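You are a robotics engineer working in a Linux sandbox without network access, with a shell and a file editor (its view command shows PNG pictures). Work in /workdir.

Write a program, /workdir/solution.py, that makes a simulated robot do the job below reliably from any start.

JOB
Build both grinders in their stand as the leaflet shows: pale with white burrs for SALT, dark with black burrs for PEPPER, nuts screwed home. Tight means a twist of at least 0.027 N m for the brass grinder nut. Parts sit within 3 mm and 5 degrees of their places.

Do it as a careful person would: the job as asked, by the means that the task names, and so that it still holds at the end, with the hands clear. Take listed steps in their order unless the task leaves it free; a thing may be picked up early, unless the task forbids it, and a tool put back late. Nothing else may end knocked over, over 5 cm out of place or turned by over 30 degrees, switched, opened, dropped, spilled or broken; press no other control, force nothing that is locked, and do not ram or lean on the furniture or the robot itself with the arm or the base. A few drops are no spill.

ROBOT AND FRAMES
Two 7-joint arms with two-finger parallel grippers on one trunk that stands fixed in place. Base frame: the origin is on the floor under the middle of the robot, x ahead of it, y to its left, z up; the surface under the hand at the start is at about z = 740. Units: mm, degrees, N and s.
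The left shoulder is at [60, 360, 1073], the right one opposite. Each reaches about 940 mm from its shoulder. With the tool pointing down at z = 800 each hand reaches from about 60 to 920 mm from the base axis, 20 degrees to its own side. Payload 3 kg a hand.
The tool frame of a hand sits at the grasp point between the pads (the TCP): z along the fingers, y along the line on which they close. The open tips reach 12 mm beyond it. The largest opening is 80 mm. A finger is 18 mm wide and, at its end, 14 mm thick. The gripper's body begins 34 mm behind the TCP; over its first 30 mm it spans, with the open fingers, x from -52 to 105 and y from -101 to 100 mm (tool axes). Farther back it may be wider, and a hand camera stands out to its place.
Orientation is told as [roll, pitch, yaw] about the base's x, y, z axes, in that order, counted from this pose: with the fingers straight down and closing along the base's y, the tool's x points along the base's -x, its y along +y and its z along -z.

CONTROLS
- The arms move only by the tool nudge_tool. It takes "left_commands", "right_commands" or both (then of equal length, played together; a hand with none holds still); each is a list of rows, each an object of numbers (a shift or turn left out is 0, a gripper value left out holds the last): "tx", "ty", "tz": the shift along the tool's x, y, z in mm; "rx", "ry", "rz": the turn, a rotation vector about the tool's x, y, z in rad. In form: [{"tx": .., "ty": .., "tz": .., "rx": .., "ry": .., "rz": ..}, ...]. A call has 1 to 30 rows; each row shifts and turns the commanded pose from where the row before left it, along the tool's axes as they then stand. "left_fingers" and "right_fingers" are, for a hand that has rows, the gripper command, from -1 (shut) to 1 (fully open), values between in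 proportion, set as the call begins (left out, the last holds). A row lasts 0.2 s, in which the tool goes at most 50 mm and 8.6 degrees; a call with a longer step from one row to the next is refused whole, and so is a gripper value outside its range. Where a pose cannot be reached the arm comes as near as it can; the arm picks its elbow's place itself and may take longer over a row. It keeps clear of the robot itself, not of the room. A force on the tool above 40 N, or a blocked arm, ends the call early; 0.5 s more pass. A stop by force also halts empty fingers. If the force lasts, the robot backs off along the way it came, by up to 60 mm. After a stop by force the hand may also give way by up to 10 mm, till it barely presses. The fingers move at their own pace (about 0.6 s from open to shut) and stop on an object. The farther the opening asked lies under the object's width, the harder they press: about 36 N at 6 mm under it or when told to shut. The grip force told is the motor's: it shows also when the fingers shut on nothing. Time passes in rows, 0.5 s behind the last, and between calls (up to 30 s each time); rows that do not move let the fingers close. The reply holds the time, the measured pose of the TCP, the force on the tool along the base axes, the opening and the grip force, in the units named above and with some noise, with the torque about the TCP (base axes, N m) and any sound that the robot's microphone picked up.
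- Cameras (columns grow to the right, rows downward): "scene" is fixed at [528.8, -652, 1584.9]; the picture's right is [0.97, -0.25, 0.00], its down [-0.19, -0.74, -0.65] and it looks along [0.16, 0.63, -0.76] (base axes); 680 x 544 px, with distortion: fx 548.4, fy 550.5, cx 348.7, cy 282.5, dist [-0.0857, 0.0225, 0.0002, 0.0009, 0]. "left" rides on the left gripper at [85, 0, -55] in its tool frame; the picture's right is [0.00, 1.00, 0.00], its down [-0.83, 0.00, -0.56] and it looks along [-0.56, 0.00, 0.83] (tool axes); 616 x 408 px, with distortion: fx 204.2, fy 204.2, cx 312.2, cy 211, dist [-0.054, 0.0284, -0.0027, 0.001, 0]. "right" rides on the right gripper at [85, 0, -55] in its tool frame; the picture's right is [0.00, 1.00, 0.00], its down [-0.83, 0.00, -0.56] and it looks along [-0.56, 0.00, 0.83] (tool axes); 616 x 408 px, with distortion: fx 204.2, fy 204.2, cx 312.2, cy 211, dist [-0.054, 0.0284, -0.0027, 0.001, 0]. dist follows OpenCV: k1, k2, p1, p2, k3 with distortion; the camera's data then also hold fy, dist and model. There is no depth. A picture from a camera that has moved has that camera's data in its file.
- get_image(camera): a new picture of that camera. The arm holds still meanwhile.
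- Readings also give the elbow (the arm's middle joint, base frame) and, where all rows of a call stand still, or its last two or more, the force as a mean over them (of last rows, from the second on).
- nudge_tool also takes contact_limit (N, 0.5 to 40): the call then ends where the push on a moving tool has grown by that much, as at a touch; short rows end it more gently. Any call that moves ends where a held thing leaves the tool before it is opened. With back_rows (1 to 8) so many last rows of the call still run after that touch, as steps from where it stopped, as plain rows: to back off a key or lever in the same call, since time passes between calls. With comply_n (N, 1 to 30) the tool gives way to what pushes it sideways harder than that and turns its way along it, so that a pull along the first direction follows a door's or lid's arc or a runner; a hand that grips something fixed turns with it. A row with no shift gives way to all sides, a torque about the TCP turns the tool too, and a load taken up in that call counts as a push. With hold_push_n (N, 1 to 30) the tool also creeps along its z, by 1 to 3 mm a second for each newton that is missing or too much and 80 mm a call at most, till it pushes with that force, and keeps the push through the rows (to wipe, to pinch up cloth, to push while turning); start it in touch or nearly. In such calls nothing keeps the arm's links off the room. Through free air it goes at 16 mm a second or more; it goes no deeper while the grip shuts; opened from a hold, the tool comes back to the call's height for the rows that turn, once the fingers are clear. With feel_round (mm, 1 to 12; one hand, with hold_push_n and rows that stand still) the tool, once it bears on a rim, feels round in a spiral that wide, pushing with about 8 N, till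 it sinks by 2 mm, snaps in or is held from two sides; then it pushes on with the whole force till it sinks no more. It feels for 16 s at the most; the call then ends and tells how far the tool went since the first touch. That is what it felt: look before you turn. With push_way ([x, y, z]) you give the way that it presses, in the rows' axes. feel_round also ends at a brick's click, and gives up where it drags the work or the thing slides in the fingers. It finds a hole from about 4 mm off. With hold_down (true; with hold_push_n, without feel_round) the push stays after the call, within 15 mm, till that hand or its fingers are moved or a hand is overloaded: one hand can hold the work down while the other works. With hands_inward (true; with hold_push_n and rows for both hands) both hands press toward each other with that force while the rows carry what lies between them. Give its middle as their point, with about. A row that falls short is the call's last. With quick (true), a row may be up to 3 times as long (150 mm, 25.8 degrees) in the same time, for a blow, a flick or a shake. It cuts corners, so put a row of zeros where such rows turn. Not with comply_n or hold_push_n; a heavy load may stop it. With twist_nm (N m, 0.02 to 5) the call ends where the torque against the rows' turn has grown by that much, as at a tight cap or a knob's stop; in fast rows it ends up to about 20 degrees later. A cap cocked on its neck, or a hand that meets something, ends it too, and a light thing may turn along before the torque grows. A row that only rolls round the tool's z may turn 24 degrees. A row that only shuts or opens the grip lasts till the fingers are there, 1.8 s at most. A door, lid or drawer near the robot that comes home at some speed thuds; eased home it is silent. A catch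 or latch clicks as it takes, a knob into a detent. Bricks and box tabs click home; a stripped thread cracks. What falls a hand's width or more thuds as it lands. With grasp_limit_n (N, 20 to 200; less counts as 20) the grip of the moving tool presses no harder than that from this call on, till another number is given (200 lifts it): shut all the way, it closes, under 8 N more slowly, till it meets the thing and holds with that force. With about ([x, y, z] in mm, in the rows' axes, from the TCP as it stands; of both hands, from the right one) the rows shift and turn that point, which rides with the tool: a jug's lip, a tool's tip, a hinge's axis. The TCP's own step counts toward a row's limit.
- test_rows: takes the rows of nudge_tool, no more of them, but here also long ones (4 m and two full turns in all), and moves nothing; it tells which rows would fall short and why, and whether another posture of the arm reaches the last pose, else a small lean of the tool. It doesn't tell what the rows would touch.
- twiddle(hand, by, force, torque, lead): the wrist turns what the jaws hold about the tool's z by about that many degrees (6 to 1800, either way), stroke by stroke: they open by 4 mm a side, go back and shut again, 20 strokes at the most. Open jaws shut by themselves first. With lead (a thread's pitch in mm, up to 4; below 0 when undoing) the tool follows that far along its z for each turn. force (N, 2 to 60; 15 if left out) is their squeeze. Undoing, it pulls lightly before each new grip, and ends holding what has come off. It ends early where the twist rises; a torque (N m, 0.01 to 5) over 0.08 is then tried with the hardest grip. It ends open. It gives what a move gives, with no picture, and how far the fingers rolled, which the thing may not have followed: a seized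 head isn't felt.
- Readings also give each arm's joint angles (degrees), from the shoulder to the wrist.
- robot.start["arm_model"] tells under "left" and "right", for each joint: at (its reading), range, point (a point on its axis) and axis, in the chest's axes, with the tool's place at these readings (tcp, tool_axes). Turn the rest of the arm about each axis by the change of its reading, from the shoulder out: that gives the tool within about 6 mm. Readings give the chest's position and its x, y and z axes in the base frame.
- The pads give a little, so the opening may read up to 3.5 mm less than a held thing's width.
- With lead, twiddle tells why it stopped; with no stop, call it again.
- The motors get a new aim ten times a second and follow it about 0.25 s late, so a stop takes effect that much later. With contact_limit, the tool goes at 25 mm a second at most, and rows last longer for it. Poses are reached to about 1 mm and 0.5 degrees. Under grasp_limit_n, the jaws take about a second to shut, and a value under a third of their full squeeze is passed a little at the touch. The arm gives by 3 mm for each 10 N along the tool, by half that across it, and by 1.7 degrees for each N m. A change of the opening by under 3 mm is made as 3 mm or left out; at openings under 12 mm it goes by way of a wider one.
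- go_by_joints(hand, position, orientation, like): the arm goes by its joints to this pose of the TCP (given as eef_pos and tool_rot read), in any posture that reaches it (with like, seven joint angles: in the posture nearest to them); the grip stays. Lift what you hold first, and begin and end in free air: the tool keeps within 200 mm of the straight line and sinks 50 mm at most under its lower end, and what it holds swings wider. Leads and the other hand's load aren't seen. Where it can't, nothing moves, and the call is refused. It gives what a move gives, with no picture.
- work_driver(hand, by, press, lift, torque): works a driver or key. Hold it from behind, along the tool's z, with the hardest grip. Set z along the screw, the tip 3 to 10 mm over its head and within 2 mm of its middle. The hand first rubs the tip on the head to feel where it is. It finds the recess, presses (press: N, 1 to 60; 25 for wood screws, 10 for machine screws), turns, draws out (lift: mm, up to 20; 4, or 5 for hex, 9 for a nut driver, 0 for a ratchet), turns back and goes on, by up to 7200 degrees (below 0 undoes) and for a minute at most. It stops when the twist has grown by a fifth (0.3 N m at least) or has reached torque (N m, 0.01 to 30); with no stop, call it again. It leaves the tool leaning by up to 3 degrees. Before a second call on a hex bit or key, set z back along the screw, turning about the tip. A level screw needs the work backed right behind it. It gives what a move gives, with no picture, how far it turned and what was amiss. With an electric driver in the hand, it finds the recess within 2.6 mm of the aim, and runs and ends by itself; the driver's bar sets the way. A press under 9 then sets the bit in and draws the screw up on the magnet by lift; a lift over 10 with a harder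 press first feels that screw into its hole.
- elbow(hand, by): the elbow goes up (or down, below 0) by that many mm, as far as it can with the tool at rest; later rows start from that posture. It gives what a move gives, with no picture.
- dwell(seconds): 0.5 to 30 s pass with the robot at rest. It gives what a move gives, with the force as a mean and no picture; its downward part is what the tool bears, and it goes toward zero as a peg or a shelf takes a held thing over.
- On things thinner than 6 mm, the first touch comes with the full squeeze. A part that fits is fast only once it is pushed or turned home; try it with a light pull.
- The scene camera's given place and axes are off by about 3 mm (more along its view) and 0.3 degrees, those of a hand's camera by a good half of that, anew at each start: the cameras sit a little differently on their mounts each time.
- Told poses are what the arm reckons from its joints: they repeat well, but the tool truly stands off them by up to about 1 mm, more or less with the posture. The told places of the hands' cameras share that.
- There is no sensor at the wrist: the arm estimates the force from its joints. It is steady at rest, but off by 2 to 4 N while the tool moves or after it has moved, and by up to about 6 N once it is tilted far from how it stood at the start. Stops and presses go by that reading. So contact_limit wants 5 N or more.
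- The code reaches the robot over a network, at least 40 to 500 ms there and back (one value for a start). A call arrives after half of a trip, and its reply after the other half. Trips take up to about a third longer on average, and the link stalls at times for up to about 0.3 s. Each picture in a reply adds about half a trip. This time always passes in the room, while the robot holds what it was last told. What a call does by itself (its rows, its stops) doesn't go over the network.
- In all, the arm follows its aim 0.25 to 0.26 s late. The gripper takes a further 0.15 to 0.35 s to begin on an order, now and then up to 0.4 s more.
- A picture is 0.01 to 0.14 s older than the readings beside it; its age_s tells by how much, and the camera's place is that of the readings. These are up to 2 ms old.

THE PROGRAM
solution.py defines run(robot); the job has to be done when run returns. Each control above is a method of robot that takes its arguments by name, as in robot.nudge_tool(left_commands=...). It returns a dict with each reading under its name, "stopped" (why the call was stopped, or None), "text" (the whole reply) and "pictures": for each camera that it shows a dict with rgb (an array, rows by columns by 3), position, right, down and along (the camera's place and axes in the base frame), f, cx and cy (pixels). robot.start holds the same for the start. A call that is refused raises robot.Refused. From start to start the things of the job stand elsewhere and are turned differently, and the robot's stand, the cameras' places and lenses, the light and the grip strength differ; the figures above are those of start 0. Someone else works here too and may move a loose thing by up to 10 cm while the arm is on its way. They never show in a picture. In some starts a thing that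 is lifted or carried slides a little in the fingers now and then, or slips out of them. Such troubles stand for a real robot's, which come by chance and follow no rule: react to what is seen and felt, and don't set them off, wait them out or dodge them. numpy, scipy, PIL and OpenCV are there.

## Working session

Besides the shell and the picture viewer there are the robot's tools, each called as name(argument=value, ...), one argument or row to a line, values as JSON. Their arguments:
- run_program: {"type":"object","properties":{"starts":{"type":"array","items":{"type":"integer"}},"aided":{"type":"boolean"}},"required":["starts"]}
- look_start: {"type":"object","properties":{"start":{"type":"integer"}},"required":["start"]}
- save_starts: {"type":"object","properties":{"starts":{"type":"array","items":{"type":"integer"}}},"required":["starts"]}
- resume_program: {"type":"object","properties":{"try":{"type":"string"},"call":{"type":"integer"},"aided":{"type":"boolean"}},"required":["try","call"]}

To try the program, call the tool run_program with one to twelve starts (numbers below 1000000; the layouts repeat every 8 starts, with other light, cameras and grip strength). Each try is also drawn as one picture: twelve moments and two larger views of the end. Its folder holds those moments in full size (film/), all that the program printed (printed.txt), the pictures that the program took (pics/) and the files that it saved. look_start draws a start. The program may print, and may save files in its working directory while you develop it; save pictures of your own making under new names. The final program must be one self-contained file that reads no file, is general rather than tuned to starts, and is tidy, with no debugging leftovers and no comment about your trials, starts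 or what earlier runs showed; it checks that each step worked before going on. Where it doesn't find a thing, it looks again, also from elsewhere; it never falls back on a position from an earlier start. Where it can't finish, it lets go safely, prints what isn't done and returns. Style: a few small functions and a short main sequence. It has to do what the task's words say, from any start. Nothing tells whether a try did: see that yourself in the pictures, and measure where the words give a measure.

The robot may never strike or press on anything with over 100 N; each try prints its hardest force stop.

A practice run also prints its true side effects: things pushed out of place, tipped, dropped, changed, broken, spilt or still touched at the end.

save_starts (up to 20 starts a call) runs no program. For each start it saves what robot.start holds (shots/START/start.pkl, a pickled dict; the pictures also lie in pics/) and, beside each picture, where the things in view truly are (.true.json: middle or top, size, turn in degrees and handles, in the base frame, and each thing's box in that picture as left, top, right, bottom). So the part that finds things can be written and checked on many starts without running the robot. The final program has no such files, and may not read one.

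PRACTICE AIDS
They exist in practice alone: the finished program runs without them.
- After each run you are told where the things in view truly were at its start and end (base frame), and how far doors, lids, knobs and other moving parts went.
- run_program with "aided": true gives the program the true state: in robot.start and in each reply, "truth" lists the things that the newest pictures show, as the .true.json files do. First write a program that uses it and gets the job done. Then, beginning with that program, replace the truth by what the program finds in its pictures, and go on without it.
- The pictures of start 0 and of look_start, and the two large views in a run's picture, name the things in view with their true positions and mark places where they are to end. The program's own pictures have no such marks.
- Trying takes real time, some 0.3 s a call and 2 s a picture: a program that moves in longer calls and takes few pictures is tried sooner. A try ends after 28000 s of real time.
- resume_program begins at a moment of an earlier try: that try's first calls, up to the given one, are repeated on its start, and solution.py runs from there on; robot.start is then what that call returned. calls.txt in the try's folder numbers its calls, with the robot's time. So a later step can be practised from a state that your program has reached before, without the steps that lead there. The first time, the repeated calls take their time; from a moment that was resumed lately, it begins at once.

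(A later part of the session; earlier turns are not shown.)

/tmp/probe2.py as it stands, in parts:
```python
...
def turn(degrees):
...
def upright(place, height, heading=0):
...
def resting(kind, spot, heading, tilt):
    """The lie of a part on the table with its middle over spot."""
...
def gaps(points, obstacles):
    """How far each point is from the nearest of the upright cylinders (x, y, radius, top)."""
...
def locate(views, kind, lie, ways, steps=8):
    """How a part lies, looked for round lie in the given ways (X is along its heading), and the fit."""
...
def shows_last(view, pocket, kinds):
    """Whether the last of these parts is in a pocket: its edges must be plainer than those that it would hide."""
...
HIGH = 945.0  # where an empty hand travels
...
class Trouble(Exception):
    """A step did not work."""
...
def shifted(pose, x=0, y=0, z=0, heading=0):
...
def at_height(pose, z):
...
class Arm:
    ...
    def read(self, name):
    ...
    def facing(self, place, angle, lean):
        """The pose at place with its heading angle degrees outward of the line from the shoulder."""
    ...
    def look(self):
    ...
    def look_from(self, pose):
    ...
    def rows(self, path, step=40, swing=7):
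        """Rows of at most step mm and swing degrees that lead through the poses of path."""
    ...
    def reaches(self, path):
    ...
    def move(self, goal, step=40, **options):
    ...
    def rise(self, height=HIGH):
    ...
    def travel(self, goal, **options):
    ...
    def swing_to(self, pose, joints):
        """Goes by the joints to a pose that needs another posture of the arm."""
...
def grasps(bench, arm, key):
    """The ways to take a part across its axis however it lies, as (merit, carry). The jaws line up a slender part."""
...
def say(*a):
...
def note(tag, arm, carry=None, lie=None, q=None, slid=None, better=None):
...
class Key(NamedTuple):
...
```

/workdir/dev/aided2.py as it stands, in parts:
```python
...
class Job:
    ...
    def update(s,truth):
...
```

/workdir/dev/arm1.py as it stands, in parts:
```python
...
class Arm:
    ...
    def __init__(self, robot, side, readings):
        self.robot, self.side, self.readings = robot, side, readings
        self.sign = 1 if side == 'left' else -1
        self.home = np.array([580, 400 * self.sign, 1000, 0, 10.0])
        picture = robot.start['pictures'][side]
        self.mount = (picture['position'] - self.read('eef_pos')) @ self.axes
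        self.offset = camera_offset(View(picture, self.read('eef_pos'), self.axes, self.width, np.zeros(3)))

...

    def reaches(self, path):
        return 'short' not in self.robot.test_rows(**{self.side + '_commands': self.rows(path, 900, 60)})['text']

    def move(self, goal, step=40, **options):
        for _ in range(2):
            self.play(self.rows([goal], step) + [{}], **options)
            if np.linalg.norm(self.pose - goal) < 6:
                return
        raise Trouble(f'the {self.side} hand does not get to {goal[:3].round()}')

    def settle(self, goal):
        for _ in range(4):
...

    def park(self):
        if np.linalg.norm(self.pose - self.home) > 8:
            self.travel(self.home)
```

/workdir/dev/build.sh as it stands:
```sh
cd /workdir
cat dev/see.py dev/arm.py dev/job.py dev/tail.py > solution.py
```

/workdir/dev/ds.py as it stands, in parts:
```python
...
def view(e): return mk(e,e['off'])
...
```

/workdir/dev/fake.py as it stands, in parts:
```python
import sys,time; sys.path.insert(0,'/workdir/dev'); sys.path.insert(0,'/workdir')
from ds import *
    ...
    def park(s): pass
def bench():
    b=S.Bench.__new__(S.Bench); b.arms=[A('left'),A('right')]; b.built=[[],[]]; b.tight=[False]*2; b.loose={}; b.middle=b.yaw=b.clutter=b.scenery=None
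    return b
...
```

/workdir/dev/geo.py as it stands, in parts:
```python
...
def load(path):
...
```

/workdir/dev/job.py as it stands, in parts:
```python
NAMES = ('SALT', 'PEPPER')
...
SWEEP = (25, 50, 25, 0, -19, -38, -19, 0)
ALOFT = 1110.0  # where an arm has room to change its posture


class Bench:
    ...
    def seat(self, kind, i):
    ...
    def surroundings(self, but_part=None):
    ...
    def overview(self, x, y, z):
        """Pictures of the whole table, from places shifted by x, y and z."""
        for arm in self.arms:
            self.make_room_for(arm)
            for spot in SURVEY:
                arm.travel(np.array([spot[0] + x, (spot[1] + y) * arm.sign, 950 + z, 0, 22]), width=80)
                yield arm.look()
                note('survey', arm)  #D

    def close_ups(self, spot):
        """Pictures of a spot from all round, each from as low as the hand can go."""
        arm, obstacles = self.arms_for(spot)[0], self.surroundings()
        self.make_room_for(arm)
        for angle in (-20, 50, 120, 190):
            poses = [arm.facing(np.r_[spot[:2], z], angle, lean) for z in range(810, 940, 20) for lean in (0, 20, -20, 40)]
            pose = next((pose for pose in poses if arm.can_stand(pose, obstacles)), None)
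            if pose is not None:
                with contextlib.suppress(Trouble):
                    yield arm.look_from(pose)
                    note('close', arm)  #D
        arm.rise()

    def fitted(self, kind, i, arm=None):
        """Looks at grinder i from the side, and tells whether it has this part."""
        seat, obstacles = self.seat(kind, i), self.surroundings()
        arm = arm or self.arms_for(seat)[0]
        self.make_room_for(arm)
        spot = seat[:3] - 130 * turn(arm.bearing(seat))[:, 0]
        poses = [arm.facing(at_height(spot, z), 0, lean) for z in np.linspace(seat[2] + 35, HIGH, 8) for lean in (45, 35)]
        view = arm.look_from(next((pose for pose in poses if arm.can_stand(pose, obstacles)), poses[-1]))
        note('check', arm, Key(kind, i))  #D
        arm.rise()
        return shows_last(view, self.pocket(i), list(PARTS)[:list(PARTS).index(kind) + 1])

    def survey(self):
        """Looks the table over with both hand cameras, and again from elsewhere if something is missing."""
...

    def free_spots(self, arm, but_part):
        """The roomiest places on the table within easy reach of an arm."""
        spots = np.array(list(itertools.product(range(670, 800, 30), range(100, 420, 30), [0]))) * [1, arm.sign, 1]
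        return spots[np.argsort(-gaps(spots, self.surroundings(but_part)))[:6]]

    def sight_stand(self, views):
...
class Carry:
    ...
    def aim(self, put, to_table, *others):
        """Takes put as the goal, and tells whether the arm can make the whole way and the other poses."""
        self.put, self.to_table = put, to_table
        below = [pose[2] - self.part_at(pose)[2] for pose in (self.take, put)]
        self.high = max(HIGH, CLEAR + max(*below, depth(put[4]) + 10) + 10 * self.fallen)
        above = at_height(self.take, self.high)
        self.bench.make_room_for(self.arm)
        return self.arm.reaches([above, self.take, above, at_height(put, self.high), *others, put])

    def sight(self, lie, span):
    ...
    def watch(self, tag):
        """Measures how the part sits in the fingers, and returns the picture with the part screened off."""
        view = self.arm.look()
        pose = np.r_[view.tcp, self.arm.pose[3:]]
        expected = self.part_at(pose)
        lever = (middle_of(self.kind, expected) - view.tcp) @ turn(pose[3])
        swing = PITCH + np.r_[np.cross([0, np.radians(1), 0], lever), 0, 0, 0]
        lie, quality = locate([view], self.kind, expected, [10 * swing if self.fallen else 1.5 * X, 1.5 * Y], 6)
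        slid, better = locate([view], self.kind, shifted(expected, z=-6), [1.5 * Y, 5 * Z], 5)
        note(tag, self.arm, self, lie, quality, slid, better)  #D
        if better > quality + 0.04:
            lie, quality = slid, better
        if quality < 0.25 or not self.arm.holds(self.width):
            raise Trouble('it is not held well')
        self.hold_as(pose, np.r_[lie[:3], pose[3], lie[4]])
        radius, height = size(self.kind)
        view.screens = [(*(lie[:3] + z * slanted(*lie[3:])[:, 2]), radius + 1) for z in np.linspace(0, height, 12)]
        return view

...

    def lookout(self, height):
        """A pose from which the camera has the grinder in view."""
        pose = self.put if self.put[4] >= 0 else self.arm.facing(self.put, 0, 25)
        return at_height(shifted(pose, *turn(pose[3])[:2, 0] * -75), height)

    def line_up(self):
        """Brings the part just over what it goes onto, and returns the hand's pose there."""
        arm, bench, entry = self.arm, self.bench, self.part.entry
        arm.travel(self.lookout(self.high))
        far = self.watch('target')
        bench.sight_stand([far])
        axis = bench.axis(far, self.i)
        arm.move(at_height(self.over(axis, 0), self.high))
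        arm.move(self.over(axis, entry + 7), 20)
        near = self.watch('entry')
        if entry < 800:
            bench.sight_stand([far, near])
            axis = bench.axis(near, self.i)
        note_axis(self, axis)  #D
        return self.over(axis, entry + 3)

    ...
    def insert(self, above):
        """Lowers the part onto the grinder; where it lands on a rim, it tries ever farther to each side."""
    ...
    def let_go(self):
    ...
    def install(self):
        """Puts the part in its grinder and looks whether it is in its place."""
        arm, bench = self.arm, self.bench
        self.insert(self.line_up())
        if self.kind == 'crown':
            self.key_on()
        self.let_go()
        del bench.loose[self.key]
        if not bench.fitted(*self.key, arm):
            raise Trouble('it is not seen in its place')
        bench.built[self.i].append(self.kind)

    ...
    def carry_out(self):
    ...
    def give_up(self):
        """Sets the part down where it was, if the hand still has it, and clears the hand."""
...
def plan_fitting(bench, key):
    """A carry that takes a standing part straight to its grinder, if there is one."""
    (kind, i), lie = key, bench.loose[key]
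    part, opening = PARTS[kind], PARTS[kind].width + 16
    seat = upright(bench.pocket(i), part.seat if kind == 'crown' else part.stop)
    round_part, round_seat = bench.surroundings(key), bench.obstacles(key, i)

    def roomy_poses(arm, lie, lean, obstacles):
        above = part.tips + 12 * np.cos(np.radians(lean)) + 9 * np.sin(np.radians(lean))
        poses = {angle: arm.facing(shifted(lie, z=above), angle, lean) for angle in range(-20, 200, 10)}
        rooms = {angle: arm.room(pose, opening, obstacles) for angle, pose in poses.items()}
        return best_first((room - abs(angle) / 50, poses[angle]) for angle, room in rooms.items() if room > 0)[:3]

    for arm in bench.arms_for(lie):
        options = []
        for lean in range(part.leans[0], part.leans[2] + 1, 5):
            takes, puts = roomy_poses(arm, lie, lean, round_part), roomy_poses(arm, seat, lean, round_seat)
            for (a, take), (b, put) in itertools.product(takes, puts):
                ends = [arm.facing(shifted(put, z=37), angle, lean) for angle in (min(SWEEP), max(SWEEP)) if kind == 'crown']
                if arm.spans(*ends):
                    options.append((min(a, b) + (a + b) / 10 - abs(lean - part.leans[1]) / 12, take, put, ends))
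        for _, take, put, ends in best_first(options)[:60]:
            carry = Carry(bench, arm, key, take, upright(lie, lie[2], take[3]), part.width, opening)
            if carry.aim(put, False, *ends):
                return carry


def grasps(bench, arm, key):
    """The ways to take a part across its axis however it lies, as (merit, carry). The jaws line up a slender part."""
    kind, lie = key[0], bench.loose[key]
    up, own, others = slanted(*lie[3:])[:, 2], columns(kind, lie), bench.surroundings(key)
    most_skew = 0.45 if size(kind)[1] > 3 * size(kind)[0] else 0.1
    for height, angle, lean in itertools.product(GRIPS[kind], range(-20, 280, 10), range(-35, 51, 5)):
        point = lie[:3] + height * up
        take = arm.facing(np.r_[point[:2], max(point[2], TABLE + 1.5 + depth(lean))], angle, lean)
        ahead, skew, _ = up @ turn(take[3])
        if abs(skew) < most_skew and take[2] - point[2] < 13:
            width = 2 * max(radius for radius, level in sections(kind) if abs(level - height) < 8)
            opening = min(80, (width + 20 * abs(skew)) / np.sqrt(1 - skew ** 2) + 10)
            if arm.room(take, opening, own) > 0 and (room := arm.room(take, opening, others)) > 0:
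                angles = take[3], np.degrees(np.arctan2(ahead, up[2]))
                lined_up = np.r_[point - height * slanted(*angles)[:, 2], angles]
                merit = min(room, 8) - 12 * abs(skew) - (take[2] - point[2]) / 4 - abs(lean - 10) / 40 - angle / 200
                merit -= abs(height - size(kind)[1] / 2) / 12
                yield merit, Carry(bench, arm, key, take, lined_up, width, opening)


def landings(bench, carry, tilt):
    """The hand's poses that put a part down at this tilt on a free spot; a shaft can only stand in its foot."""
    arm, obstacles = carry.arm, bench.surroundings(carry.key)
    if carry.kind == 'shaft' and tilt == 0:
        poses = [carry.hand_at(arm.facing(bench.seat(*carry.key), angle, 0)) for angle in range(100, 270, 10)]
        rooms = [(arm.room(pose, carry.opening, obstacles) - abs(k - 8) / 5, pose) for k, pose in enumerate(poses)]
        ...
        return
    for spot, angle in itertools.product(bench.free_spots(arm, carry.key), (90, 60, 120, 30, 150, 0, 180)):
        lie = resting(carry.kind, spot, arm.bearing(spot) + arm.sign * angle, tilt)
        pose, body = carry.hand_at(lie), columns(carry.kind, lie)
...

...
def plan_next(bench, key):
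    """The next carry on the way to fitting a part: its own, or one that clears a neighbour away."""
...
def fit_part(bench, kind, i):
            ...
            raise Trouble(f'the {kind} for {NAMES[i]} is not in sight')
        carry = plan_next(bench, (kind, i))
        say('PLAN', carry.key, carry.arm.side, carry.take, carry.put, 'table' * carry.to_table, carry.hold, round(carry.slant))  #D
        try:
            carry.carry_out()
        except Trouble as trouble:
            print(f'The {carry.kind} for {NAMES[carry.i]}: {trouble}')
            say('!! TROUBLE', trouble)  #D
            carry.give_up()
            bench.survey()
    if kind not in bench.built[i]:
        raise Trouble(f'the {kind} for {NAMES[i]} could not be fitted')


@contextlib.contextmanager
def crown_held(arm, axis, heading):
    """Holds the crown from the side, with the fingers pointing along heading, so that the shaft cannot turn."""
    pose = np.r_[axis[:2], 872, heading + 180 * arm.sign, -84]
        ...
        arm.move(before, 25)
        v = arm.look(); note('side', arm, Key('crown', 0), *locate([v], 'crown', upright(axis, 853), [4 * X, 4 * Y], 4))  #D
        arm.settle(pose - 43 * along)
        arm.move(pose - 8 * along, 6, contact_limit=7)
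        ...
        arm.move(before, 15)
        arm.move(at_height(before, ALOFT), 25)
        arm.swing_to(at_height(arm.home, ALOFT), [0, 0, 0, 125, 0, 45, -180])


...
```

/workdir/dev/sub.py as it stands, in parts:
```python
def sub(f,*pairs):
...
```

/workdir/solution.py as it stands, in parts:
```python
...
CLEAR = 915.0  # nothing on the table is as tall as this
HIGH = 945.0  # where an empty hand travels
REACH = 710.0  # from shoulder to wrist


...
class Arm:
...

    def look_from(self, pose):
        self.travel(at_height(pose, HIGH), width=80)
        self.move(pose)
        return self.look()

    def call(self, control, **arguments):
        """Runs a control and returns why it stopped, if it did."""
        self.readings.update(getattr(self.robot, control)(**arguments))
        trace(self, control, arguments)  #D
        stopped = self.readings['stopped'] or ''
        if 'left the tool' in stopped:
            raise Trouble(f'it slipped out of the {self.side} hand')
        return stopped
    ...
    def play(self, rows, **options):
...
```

```bash
cd /workdir && cp dev/job.py dev/job3.py && cp dev/arm.py dev/arm2.py && cat dev/sub.py dev/build.sh && python - <<'E'
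import sys; sys.path.insert(0,'dev')
from sub import sub
sub('dev/arm.py',
"""HIGH = 945.0  # where an empty hand travels
""","""HIGH = 945.0  # where an empty hand travels
ALOFT = 1110.0  # where an arm has room to change its posture
""",
"""        picture = robot.start['pictures'][side]
""","""        self.missed = []  # the poses that the hand did not get to
        picture = robot.start['pictures'][side]
""",
"""    def look_from(self, pose):
        self.travel(at_height(pose, HIGH), width=80)
        self.move(pose)
        return self.look()
""","""    def look_from(self, pose):
        \"\"\"A picture from pose, or from as near to it as the hand gets.\"\"\"
        with contextlib.suppress(Trouble):
            self.travel(at_height(pose, max(pose[2], HIGH)), width=80)
            if pose[2] < HIGH:
                self.move(pose)
        return self.look()
""",
"""    def reaches(self, path):
        return 'short' not in self.robot.test_rows(**{self.side + '_commands': self.rows(path, 900, 60)})['text']
""","""    def reaches(self, path):
        \"\"\"Whether the hand can follow path, and has not fallen short at any of its poses before.\"\"\"
        if any(np.linalg.norm(at_height(pose - missed, 0)) < 12 for pose in path for missed in self.missed):
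            return False
        try:
            return 'short' not in self.robot.test_rows(**{self.side + '_commands': self.rows(path, 900, 60)})['text']
        except self.robot.Refused:
            return False
""",
"""                return
        raise Trouble(f'the {self.side} hand does not get to {goal[:3].round()}')
""","""                return
        self.missed.append(goal)
        raise Trouble(f'the {self.side} hand does not get to {goal[:3].round()}')
""",
"""    def park(self):
        if np.linalg.norm(self.pose - self.home) > 8:
            self.travel(self.home)
""","""    def swing_home(self):
        self.rise(ALOFT)
        self.swing_to(at_height(self.home, ALOFT), [0, 0, 0, 125, 0, 45, -180])

    @property
    def twisted(self):
        return abs(self.read('joint angles')[4]) > 90

    def park(self):
        \"\"\"Takes the hand home, by the joints if the arm has twisted itself or does not get there otherwise.\"\"\"
        with contextlib.suppress(Trouble):
            if np.linalg.norm(self.pose - self.home) > 8:
                self.travel(self.home)
        if np.linalg.norm(self.pose - self.home) > 8 or self.twisted:
            say('!! SWING HOME', self.side, self.pose, self.read('joint angles'))  #D
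            self.swing_home()
            self.move(self.home)
""")
sub('dev/job.py',
"""ALOFT = 1110.0  # where an arm has room to change its posture
""","",
"""                arm.travel(np.array([spot[0] + x, (spot[1] + y) * arm.sign, 950 + z, 0, 22]), width=80)
                yield arm.look()
""","""                yield arm.look_from(np.array([spot[0] + x, (spot[1] + y) * arm.sign, 950 + z, 0, 22]))
""",
"""                with contextlib.suppress(Trouble):
                    yield arm.look_from(pose)
                    note('close', arm)  #D
""","""                yield arm.look_from(pose)
                note('close', arm)  #D
""",
"""        poses = [arm.facing(at_height(spot, z), 0, lean) for z in np.linspace(seat[2] + 35, HIGH, 8) for lean in (45, 35)]
""","""        leans = (45, 35) if np.linalg.norm((spot - arm.shoulder)[:2]) > 660 else (38,)
        poses = [arm.facing(at_height(spot, z), 0, lean) for z in np.linspace(seat[2] + 35, HIGH, 8) for lean in leans]
""",
"""        arm.rise()
        return shows_last(""","""        arm.rise()
        if arm.twisted:
            arm.park()
        return shows_last(""",
"""        spots = np.array(list(itertools.product(range(670, 800, 30), range(100, 420, 30), [0]))) * [1, arm.sign, 1]
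        return spots[np.argsort(-gaps(spots, self.surroundings(but_part)))[:6]]
""","""        spots = np.array(list(itertools.product(range(660, 830, 40), range(100, 430, 40), [0]))) * [1, arm.sign, 1]
        return spots[np.argsort(-gaps(spots, self.surroundings()))[:20]]
""",
"def free_spots(self, arm, but_part):","def free_spots(self, arm):",
"""        return self.arm.reaches([above, self.take, above, at_height(put, self.high), *others, put])
""","""        lookout = [] if to_table else [self.lookout()]
        return self.arm.reaches([above, self.take, above, *lookout, at_height(put, self.high), *others, put])
""",
"""    def lookout(self, height):
        \"\"\"A pose from which the camera has the grinder in view.\"\"\"
        pose = self.put if self.put[4] >= 0 else self.arm.facing(self.put, 0, 25)
        return at_height(shifted(pose, *turn(pose[3])[:2, 0] * -75), height)
""","""    def lookout(self):
        \"\"\"A pose from which the camera has the grinder in view, past the part.\"\"\"
        heading, lean = self.put[3:]
        back = (-75, 0, 0) if lean >= 0 else (60, -70 * self.arm.sign, 0)
        return np.r_[(self.put[:3] + turn(heading) @ back)[:2], self.high, heading, max(lean, -22)]
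""",
"arm.travel(self.lookout(self.high))","arm.travel(self.lookout())",
"""        self.let_go()
        self.bench.loose.pop(self.key, None)
""","""        self.let_go()
        self.arm.park()
""",
"""    for spot, angle in itertools.product(bench.free_spots(arm, carry.key), (90, 60, 120, 30, 150, 0, 180)):
""","""    angles = sorted(range(0, 181, 30), key=lambda angle: abs(angle - 90 - (tilt if carry.kind == 'shaft' else 0)))
    for spot, angle in itertools.product(bench.free_spots(arm), angles):
""",
"""        carry = plan_next(bench, (kind, i))
        say('PLAN', carry.key, carry.arm.side, carry.take, carry.put, 'table' * carry.to_table, carry.hold, round(carry.slant))  #D
        try:
            carry.carry_out()
        except Trouble as trouble:
            print(f'The {carry.kind} for {NAMES[carry.i]}: {trouble}')
            say('!! TROUBLE', trouble)  #D
            carry.give_up()
            bench.survey()
""","""        carry = plan_next(bench, (kind, i))
        if carry is None:
            print(f'The {kind} for {NAMES[i]}: no hand gets at it')
            say('!! TROUBLE no plan')  #D
            del bench.loose[kind, i]
            continue
        say('PLAN', carry.key, carry.arm.side, carry.take, carry.put, 'table' * carry.to_table, carry.hold, round(carry.slant))  #D
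        try:
            carry.carry_out()
        except Trouble as trouble:
            print(f'The {carry.kind} for {NAMES[carry.i]}: {trouble}')
            say('!! TROUBLE', trouble)  #D
            carry.give_up()
            bench.loose.pop(carry.key, None)
            bench.survey()
""",
"""            return carry
    raise Trouble(f'no hand gets at the {key[0]} for {NAMES[key[1]]}')
""","""            return carry
""",
"""        v = arm.look(); note('side', arm, Key('crown', 0), *locate([v], 'crown', upright(axis, 853), [4 * X, 4 * Y], 4))  #D
""","",
"""        arm.move(at_height(before, ALOFT), 25)
        arm.swing_to(at_height(arm.home, ALOFT), [0, 0, 0, 125, 0, 45, -180])
""","""        arm.swing_home()
""")
E
sh dev/build.sh; python -c "import solution"; grep -n "watch(" dev/job.py
```

```text
def sub(f,*pairs):
    s=open(f).read()
    for a,b in zip(pairs[::2],pairs[1::2]):
        assert s.count(a)==1,(f,a,s.count(a)); s=s.replace(a,b)
    open(f,'w').write(s)
cd /workdir
cat dev/see.py dev/arm.py dev/job.py dev/tail.py > solution.py
218:    def watch(self, tag):
253:            self.watch('gripped')
270:        far = self.watch('target')
275:        near = self.watch('entry')
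```

```bash
cd /workdir && python - <<'E'
import sys; sys.path.insert(0,'dev')
from sub import sub
sub('dev/arm.py',
"""            if pose[2] < HIGH:
                self.move(pose)
""","""            if pose[2] < HIGH:
                self.play(self.rows([pose]) + [{}])
""",
"for pose in path for missed in self.missed","for pose in path[1:] for missed in self.missed")
sub('dev/job.py',
"    def watch(self, tag):","    def watch(self):",
"note(tag, self.arm, self, lie, quality, slid, better)","note('watch', self.arm, self, lie, quality, slid, better)",
"self.watch('gripped')","self.watch()","self.watch('target')","self.watch()","self.watch('entry')","self.watch()")
E
cat > dev/final.sh <<'E'
cd /workdir
cat dev/see.py dev/arm.py dev/job.py | grep -v '  #D$' > solution.py
python -c "import solution" && grep -c '' solution.py && grep -nE '#D|say\(|note|trace|truth' solution.py
E
sh dev/final.sh; sh dev/build.sh; sed -i 's/^def bench():/def bench():/' dev/fake.py; (timeout 250 python /tmp/t7.py 0 > /tmp/t7_0.txt 2>&1 &) ; timeout 250 python /tmp/t7.py 1 > /tmp/t7_1.txt 2>&1; cat /tmp/t7_0.txt /tmp/t7_1.txt | cut -c1-230
```

```text
1225
foot 90 at [782. 188.   6.] | l L10->10 tilt 90 h9 | l L-30->46 tilt 14 h9 | l L10->10 tilt 0 h23 FIT 1s
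foot 90 at [ 844. -374.  218.] | r L-30->46 tilt 14 h9 | r L10->10 tilt 0 h23 FIT 0s
foot 90 at [811. 396. 294.] | l L10->10 tilt -90 h9 | l L50->-26 tilt -14 h9 | l L10->10 tilt 0 h23 FIT 0s
shaft 60 at [581. 356.  12.] | l L10->-50 tilt -0 h105 FIT 5s
shaft 60 at [875. 386. 195.] | l L10->-50 tilt -0 h105 FIT 3s
shaft 60 at [ 651. -284.   10.] | r L10->-50 tilt 0 h105 FIT 4s
shaft 80 at [ 722. -276.  222.] | r L20->-59 tilt 0 h105 FIT 2s
shaft 80 at [663. 408. 353.] | l L20->-59 tilt 0 h105 FIT 2s
shaft 80 at [858. 287. 140.] | l L20->-59 tilt 0 h105 FIT 1s
shaft 94 at [742. 350. 189.] | l L35->-59 tilt 0 h104 FIT 2s
shaft 94 at [ 650. -347.  336.] | r L0->0 tilt 94 h65 | r L35->-59 tilt 0 h104 FIT 4s
shaft 94 at [ 757. -369.  116.] | r L35->-59 tilt 0 h104 FIT 2s
ring 90 at [776. 272. 320.] | l L10->10 tilt -90 h9 | l L50->-26 tilt -14 h13 | l L20->20 tilt 0 h18 FIT 1s
ring 90 at [ 687. -322.   30.] | r L10->10 tilt -90 h9 | r L50->-26 tilt -14 h13 | r L20->20 tilt 0 h18 FIT 1s
Traceback (most recent call last):
  File "/tmp/t7.py", line 16, in <module>
    lie=c.part_at(c.put)
        ^^^^^^^^^
AttributeError: 'NoneType' object has no attribute 'part_at'
foot 180 at [763. 212. 342.] | l L-30->60 tilt 90 h3 | l L50->-26 tilt -14 h9 | l L10->10 tilt 0 h23 FIT 1s
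foot 180 at [715. 273. 298.] | l L-30->60 tilt 90 h3 | l L10->10 tilt 90 h9 | l L-30->46 tilt 14 h9 | l L10->10 tilt 0 h23 FIT 1s
foot 180 at [738. 186. 271.] | l L-30->60 tilt -270 h3 | l L10->10 tilt 90 h9 | l L-30->46 tilt 14 h9 | l L10->10 tilt 0 h23 FIT 2s
shaft 70 at [753. 317. 284.] | l L10->-60 tilt 0 h105 FIT 2s
shaft 70 at [ 767. -248.  145.] | r L10->-60 tilt 0 h105 FIT 4s
shaft 70 at [ 689. -171.  270.] | r L10->-60 tilt 0 h105 FIT 3s
shaft 87 at [ 638. -379.  346.] | r L10->3 tilt 94 h45 | r L35->-59 tilt 0 h104 FIT 4s
shaft 87 at [ 826. -369.  100.] | r L-35->-28 tilt -94 h121 | r L35->-59 tilt 0 h104 FIT 7s
shaft 87 at [ 626. -341.   42.] | r L30->-57 tilt 0 h105 FIT 2s
shaft 102 at [842. 396. 221.] | l L45->-57 tilt 0 h104 FIT 2s
shaft 102 at [ 927. -314.  165.] | r L45->-57 tilt 0 h118 FIT 5s
shaft 102 at [ 613. -266.  307.] | r L45->-57 tilt 0 h104 FIT 3s
spring 90 at [793. 365. 183.] | l L-25->51 tilt 14 h15 | l L20->20 tilt 0 h19 FIT 1s
spring 90 at [ 756. -354.   53.] | r L45->-31 tilt -14 h15 | r L20->20 tilt 0 h19 FIT 1s
spring 90 at [ 833. -363.   69.] | r L0->0 tilt -90 h11 | r L50->-26 tilt -14 h15 | r L20->20 tilt 0 h19 FIT 2s
body 180 at [833. 222.  29.] | l L-35->55 tilt 90 h10 | l L-20->58 tilt 14 h51 | l L45->45 tilt 0 h85 FIT 4s
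body 180 at [845. 373. 170.] | l L-35->55 tilt 90 h10 | l L-20->58 tilt 14 h51 | l L45->45 tilt 0 h85 FIT 3s
body 180 at [706. 182. 232.] | l L-35->55 tilt -270 h10 | l L-20->58 tilt 14 h51 | l L45->45 tilt 0 h85 FIT 5s
Traceback (most recent call last):
  File "/tmp/t7.py", line 16, in <module>
    lie=c.part_at(c.put)
        ^^^^^^^^^
AttributeError: 'NoneType' object has no attribute 'part_at'
```

```bash
cd /workdir && sed -i "s/        lie=c.part_at(c.put)/        if c is None: out.append('!! NONE'); break\n        lie=c.part_at(c.put)/" /tmp/t7.py && (timeout 280 python /tmp/t7.py 0 > /tmp/t7_0.txt 2>&1 &) ; timeout 280 python /tmp/t7.py 1 > /tmp/t7_1.txt 2>&1; sleep 5; (tail -n +15 /tmp/t7_0.txt; tail -n +19 /tmp/t7_1.txt) | cut -c1-200
```

```text
ring 90 at [ 833. -226.  316.] | !! NONE 1s
body 92 at [628. 218.  54.] | l L40->-52 tilt 0 h80 | l L45->45 tilt 0 h85 FIT 2s
body 92 at [705. 216.  19.] | l L-20->58 tilt 14 h51 | l L45->45 tilt 0 h85 FIT 2s
body 92 at [699. 199.  33.] | l L-20->58 tilt 14 h51 | l L45->45 tilt 0 h85 FIT 3s
crown 39 at [775. 316.  72.] | l L10->49 tilt 0 h22 | l L15->15 tilt 0 h23 FIT 1s
crown 39 at [ 856. -268.   38.] | !! NONE 0s
crown 39 at [779. 280. 344.] | l L10->49 tilt 0 h22 | l L15->15 tilt 0 h23 FIT 0s
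crown 90 at [774. 287. 223.] | l L-35->55 tilt 0 h22 | l L15->15 tilt 0 h23 FIT 0s
crown 90 at [878. 301. 273.] | !! NONE 0s
crown 90 at [755. 315. 283.] | l L50->-33 tilt -7 h22 | l L15->15 tilt 0 h23 FIT 1s
crown 138 at [ 728. -331.  336.] | r L10->58 tilt 90 h22 | r L-20->56 tilt 14 h22 | r L15->15 tilt 0 h23 FIT 1s
crown 138 at [656. 346. 334.] | l L10->58 tilt 90 h22 | l L10->10 tilt 90 h22 | l L-20->56 tilt 14 h22 | l L15->15 tilt 0 h23 FIT 1s
crown 138 at [859. 372. 353.] | l L10->58 tilt 90 h22 | l L-35->55 tilt 0 h22 | l L15->15 tilt 0 h23 FIT 1s
nut 46 at [ 864. -212.  350.] | !! NONE 0s
nut 46 at [ 853. -292.   84.] | !! NONE 0s
nut 46 at [833. 377.  96.] | l L35->-11 tilt 0 h15 | l L15->15 tilt 0 h17 FIT 0s
nut 180 at [769. 385.  15.] | l L50->-26 tilt 256 h-1 | l L-25->50 tilt 14 h11 | l L15->15 tilt 0 h17 FIT 3s
nut 180 at [ 816. -315.   10.] | r L50->-26 tilt 256 h-1 | r L50->-25 tilt -14 h11 | r L15->15 tilt 0 h17 FIT 5s
nut 180 at [ 813. -347.  185.] | r L50->-26 tilt -104 h-1 | r L50->-25 tilt -14 h11 | r L15->15 tilt 0 h17 FIT 4s
crown 60 at [ 809. -258.   77.] | !! NONE 0s
crown 60 at [777. 361. 347.] | l L-10->50 tilt 0 h22 | l L15->15 tilt 0 h23 FIT 1s
crown 60 at [ 691. -385.  152.] | r L30->-30 tilt 0 h22 | r L15->15 tilt 0 h23 FIT 1s
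crown 115 at [ 790. -170.  242.] | r L10->35 tilt 90 h22 | r L-35->55 tilt 0 h22 | r L15->15 tilt 0 h23 FIT 1s
crown 115 at [870. 390. 238.] | l L10->-15 tilt -90 h22 | l L-35->55 tilt 0 h22 | l L15->15 tilt 0 h23 FIT 1s
crown 115 at [695. 332.  76.] | l L10->35 tilt 90 h22 | l L-35->55 tilt 0 h22 | l L15->15 tilt 0 h23 FIT 1s
crown 180 at [ 840. -362.   59.] | r L-30->60 tilt -270 h20 | r L-35->55 tilt -0 h22 | r L15->15 tilt 0 h23 FIT 2s
crown 180 at [ 730. -250.  249.] | r L-30->60 tilt 90 h20 | r L-35->55 tilt 0 h22 | r L15->15 tilt 0 h23 FIT 4s
crown 180 at [683. 181.  94.] | l L-30->60 tilt -270 h20 | l L10->10 tilt 90 h22 | l L-35->55 tilt 0 h22 | l L15->15 tilt 0 h23 FIT 4s
nut 89 at [ 747. -197.  228.] | r L-25->50 tilt 14 h11 | r L15->15 tilt 0 h17 FIT 1s
nut 89 at [ 739. -327.  155.] | r L50->-25 tilt -14 h11 | r L15->15 tilt 0 h17 FIT 1s
nut 89 at [845. 327. 292.] | l L0->0 tilt -89 h8 | l L-25->50 tilt 14 h11 | l L15->15 tilt 0 h17 FIT 1s
```

```bash
cd /workdir && cat > /tmp/t9.py <<'E'
import sys; sys.path.insert(0,'/workdir/dev')
from fake import *
kind,tilt,ys=sys.argv[1],int(sys.argv[2]),eval(sys.argv[3])
loose,mid,yaw,cl,sc=pickle.load(open('/tmp/B16.pkl','rb'))
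for x in eval(sys.argv[4]):
  for y in ys:
    s=''
    for h in range(0,360,20):
        b=bench(); b.middle,b.yaw,b.clutter=mid,yaw,np.array([[0,0,1,1.]])
        b.built=[list(S.PARTS)[:list(S.PARTS).index(kind)] for i in (0,1)]
        b.loose={(kind,0):S.resting(kind,np.array([x,y]),h,tilt)}
        s+='+' if any(True for arm in b.arms for _ in S.grasps(b,arm,(kind,0))) else '.'
    print(kind,x,y,s,flush=True)
E
python /tmp/t9.py body 92 "(150,300)" "(850,880,910,940,970)" > /tmp/a.txt & python /tmp/t9.py shaft 94 "(-150,-300)" "(850,880,910,940,970)" > /tmp/b.txt; wait; cat /tmp/a.txt /tmp/b.txt; python /tmp/t9.py spring 90 "(200,)" "(820,850,880,910)" & python /tmp/t9.py crown 90 "(200,)" "(820,850,880,910)"; wait; python - <<'E'
import json,glob,numpy as np,collections
d=collections.defaultdict(list)
for s in range(36):
    seen={}
    for f in glob.glob(f'/workdir/shots/{s}/pics/*scene.true.json')+glob.glob(f'/workdir/shots/{s}/*scene*.true.json'):
        T=json.load(open(f)); T=T if isinstance(T,list) else T.get('things',T)
        for t in T:
            if 'centre' in t: d[t['name']].append(t['centre'][:2])
for k,v in d.items(): v=np.array(v); print(k,len(v),v.min(0),np.median(v,0),v.max(0))
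E
```

```text
body 850 150 ++++++++++++++++++
body 850 300 ++++++++++++++++++
body 880 150 ++++.++++++++.++++
body 880 300 ++++++++++++++++++
body 910 150 +++...++++++...+++
body 910 300 ++++..+++++++..+++
body 940 150 ++.....++++.....++
body 940 300 ++++...++++++...++
body 970 150 ..................
body 970 300 ++.....++++.....++
shaft 850 -150 ++++++++++++++++++
shaft 850 -300 ++++++++++++++++++
shaft 880 -150 +++++..+++++++.+++
shaft 880 -300 ++++++++++++++++++
shaft 910 -150 ++++...++++++....+
shaft 910 -300 ++++..+++++++..+++
shaft 940 -150 +++.....++++......
shaft 940 -300 +++...++++++....++
shaft 970 -150 ..................
shaft 970 -300 .......+++++......
spring 820 200 ++++++++++++++++++
crown 820 200 ++++++++++++++++++
spring 850 200 ++++++++++++++++++
crown 850 200 ++++.++++++++.++++
spring 880 200 ++++.++++++++.++++
crown 880 200 +++...++++++...+++
crown 910 200 ++.....++++.....++
spring 910 200 +++....+++++....++
grinder stand 36 [751. -47.] [770.  -7.] [800.  -1.]
grinder foot 72 [ 624. -187.] [640.   27.5] [697. 177.]
white burr shaft 36 [ 852. -323.] [ 864. -285.] [ 899. -197.]
white burr ring 36 [620. 185.] [672. 252.] [716. 293.]
grinder spring 72 [ 670. -221.] [775.5 -44. ] [829. 222.]
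pale grinder body 36 [854. 263.] [902. 313.] [945. 341.]
pale grinder crown 36 [694. 192.] [755.5 248. ] [844. 289.]
black burr shaft 36 [ 856. -257.] [ 865.5 -215. ] [ 903. -127.]
black burr ring 36 [ 600. -317.] [ 693. -224.] [ 800. -182.]
dark grinder body 36 [813. 137.] [880. 205.] [892. 250.]
dark grinder crown 36 [ 684. -290.] [ 747.  -270.5] [ 801. -239.]
brass grinder nut 72 [ 625. -398.] [685.  -17.5] [886. 399.]
shaft block 17 [ 856. -290.] [ 865. -275.] [ 901. -162.]
drying rack arm 9 [761. 528.] [761. 528.] [761. 528.]
pizza box left lid wing 2 [ 672. -701.] [ 672.5 -700.5] [ 673. -700.]
```

```bash
cd /workdir && grep -n "Refused" dev/arm.py dev/job.py
```

```text
dev/arm.py:152:        except self.robot.Refused:
dev/job.py:586:    except (Trouble, robot.Refused) as trouble:
dev/job.py:589:        with contextlib.suppress(Trouble, robot.Refused):
```

```bash
cd /workdir && python - <<'E'
import sys; sys.path.insert(0,'dev')
from sub import sub
sub('dev/arm.py',
"""        self.readings.update(getattr(self.robot, control)(**arguments))
""","""        try:
            self.readings.update(getattr(self.robot, control)(**arguments))
        except self.robot.Refused as refusal:
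            raise Trouble(f'{control} was refused: {refusal}') from refusal
""")
sub('dev/job.py',
"except (Trouble, robot.Refused) as trouble:","except Trouble as trouble:",
"contextlib.suppress(Trouble, robot.Refused)","contextlib.suppress(Trouble)",
"most_skew = 0.45 if","most_skew = 0.65 if")
E
sh dev/build.sh; python /tmp/t9.py body 92 "(150,300)" "(880,910,940)" > /tmp/a.txt & python /tmp/t9.py shaft 94 "(-150,-300)" "(880,910,940)" > /tmp/b.txt; wait; cat /tmp/a.txt /tmp/b.txt; sh dev/final.sh; cp solution.py /tmp/final_A.py
```

```text
body 880 150 ++++++++++++++++++
body 880 300 ++++++++++++++++++
body 910 150 ++++.++++++++.++++
body 910 300 ++++++++++++++++++
body 940 150 +++...++++++...+++
body 940 300 ++++..+++++++..+++
shaft 880 -150 +++++.++++++++.+++
shaft 880 -300 ++++++++++++++++++
shaft 910 -150 ++++...++++++....+
shaft 910 -300 ++++++++++++++++++
shaft 940 -150 +++.....+++++.....
shaft 940 -300 ++++..+++++++...++
1228
```

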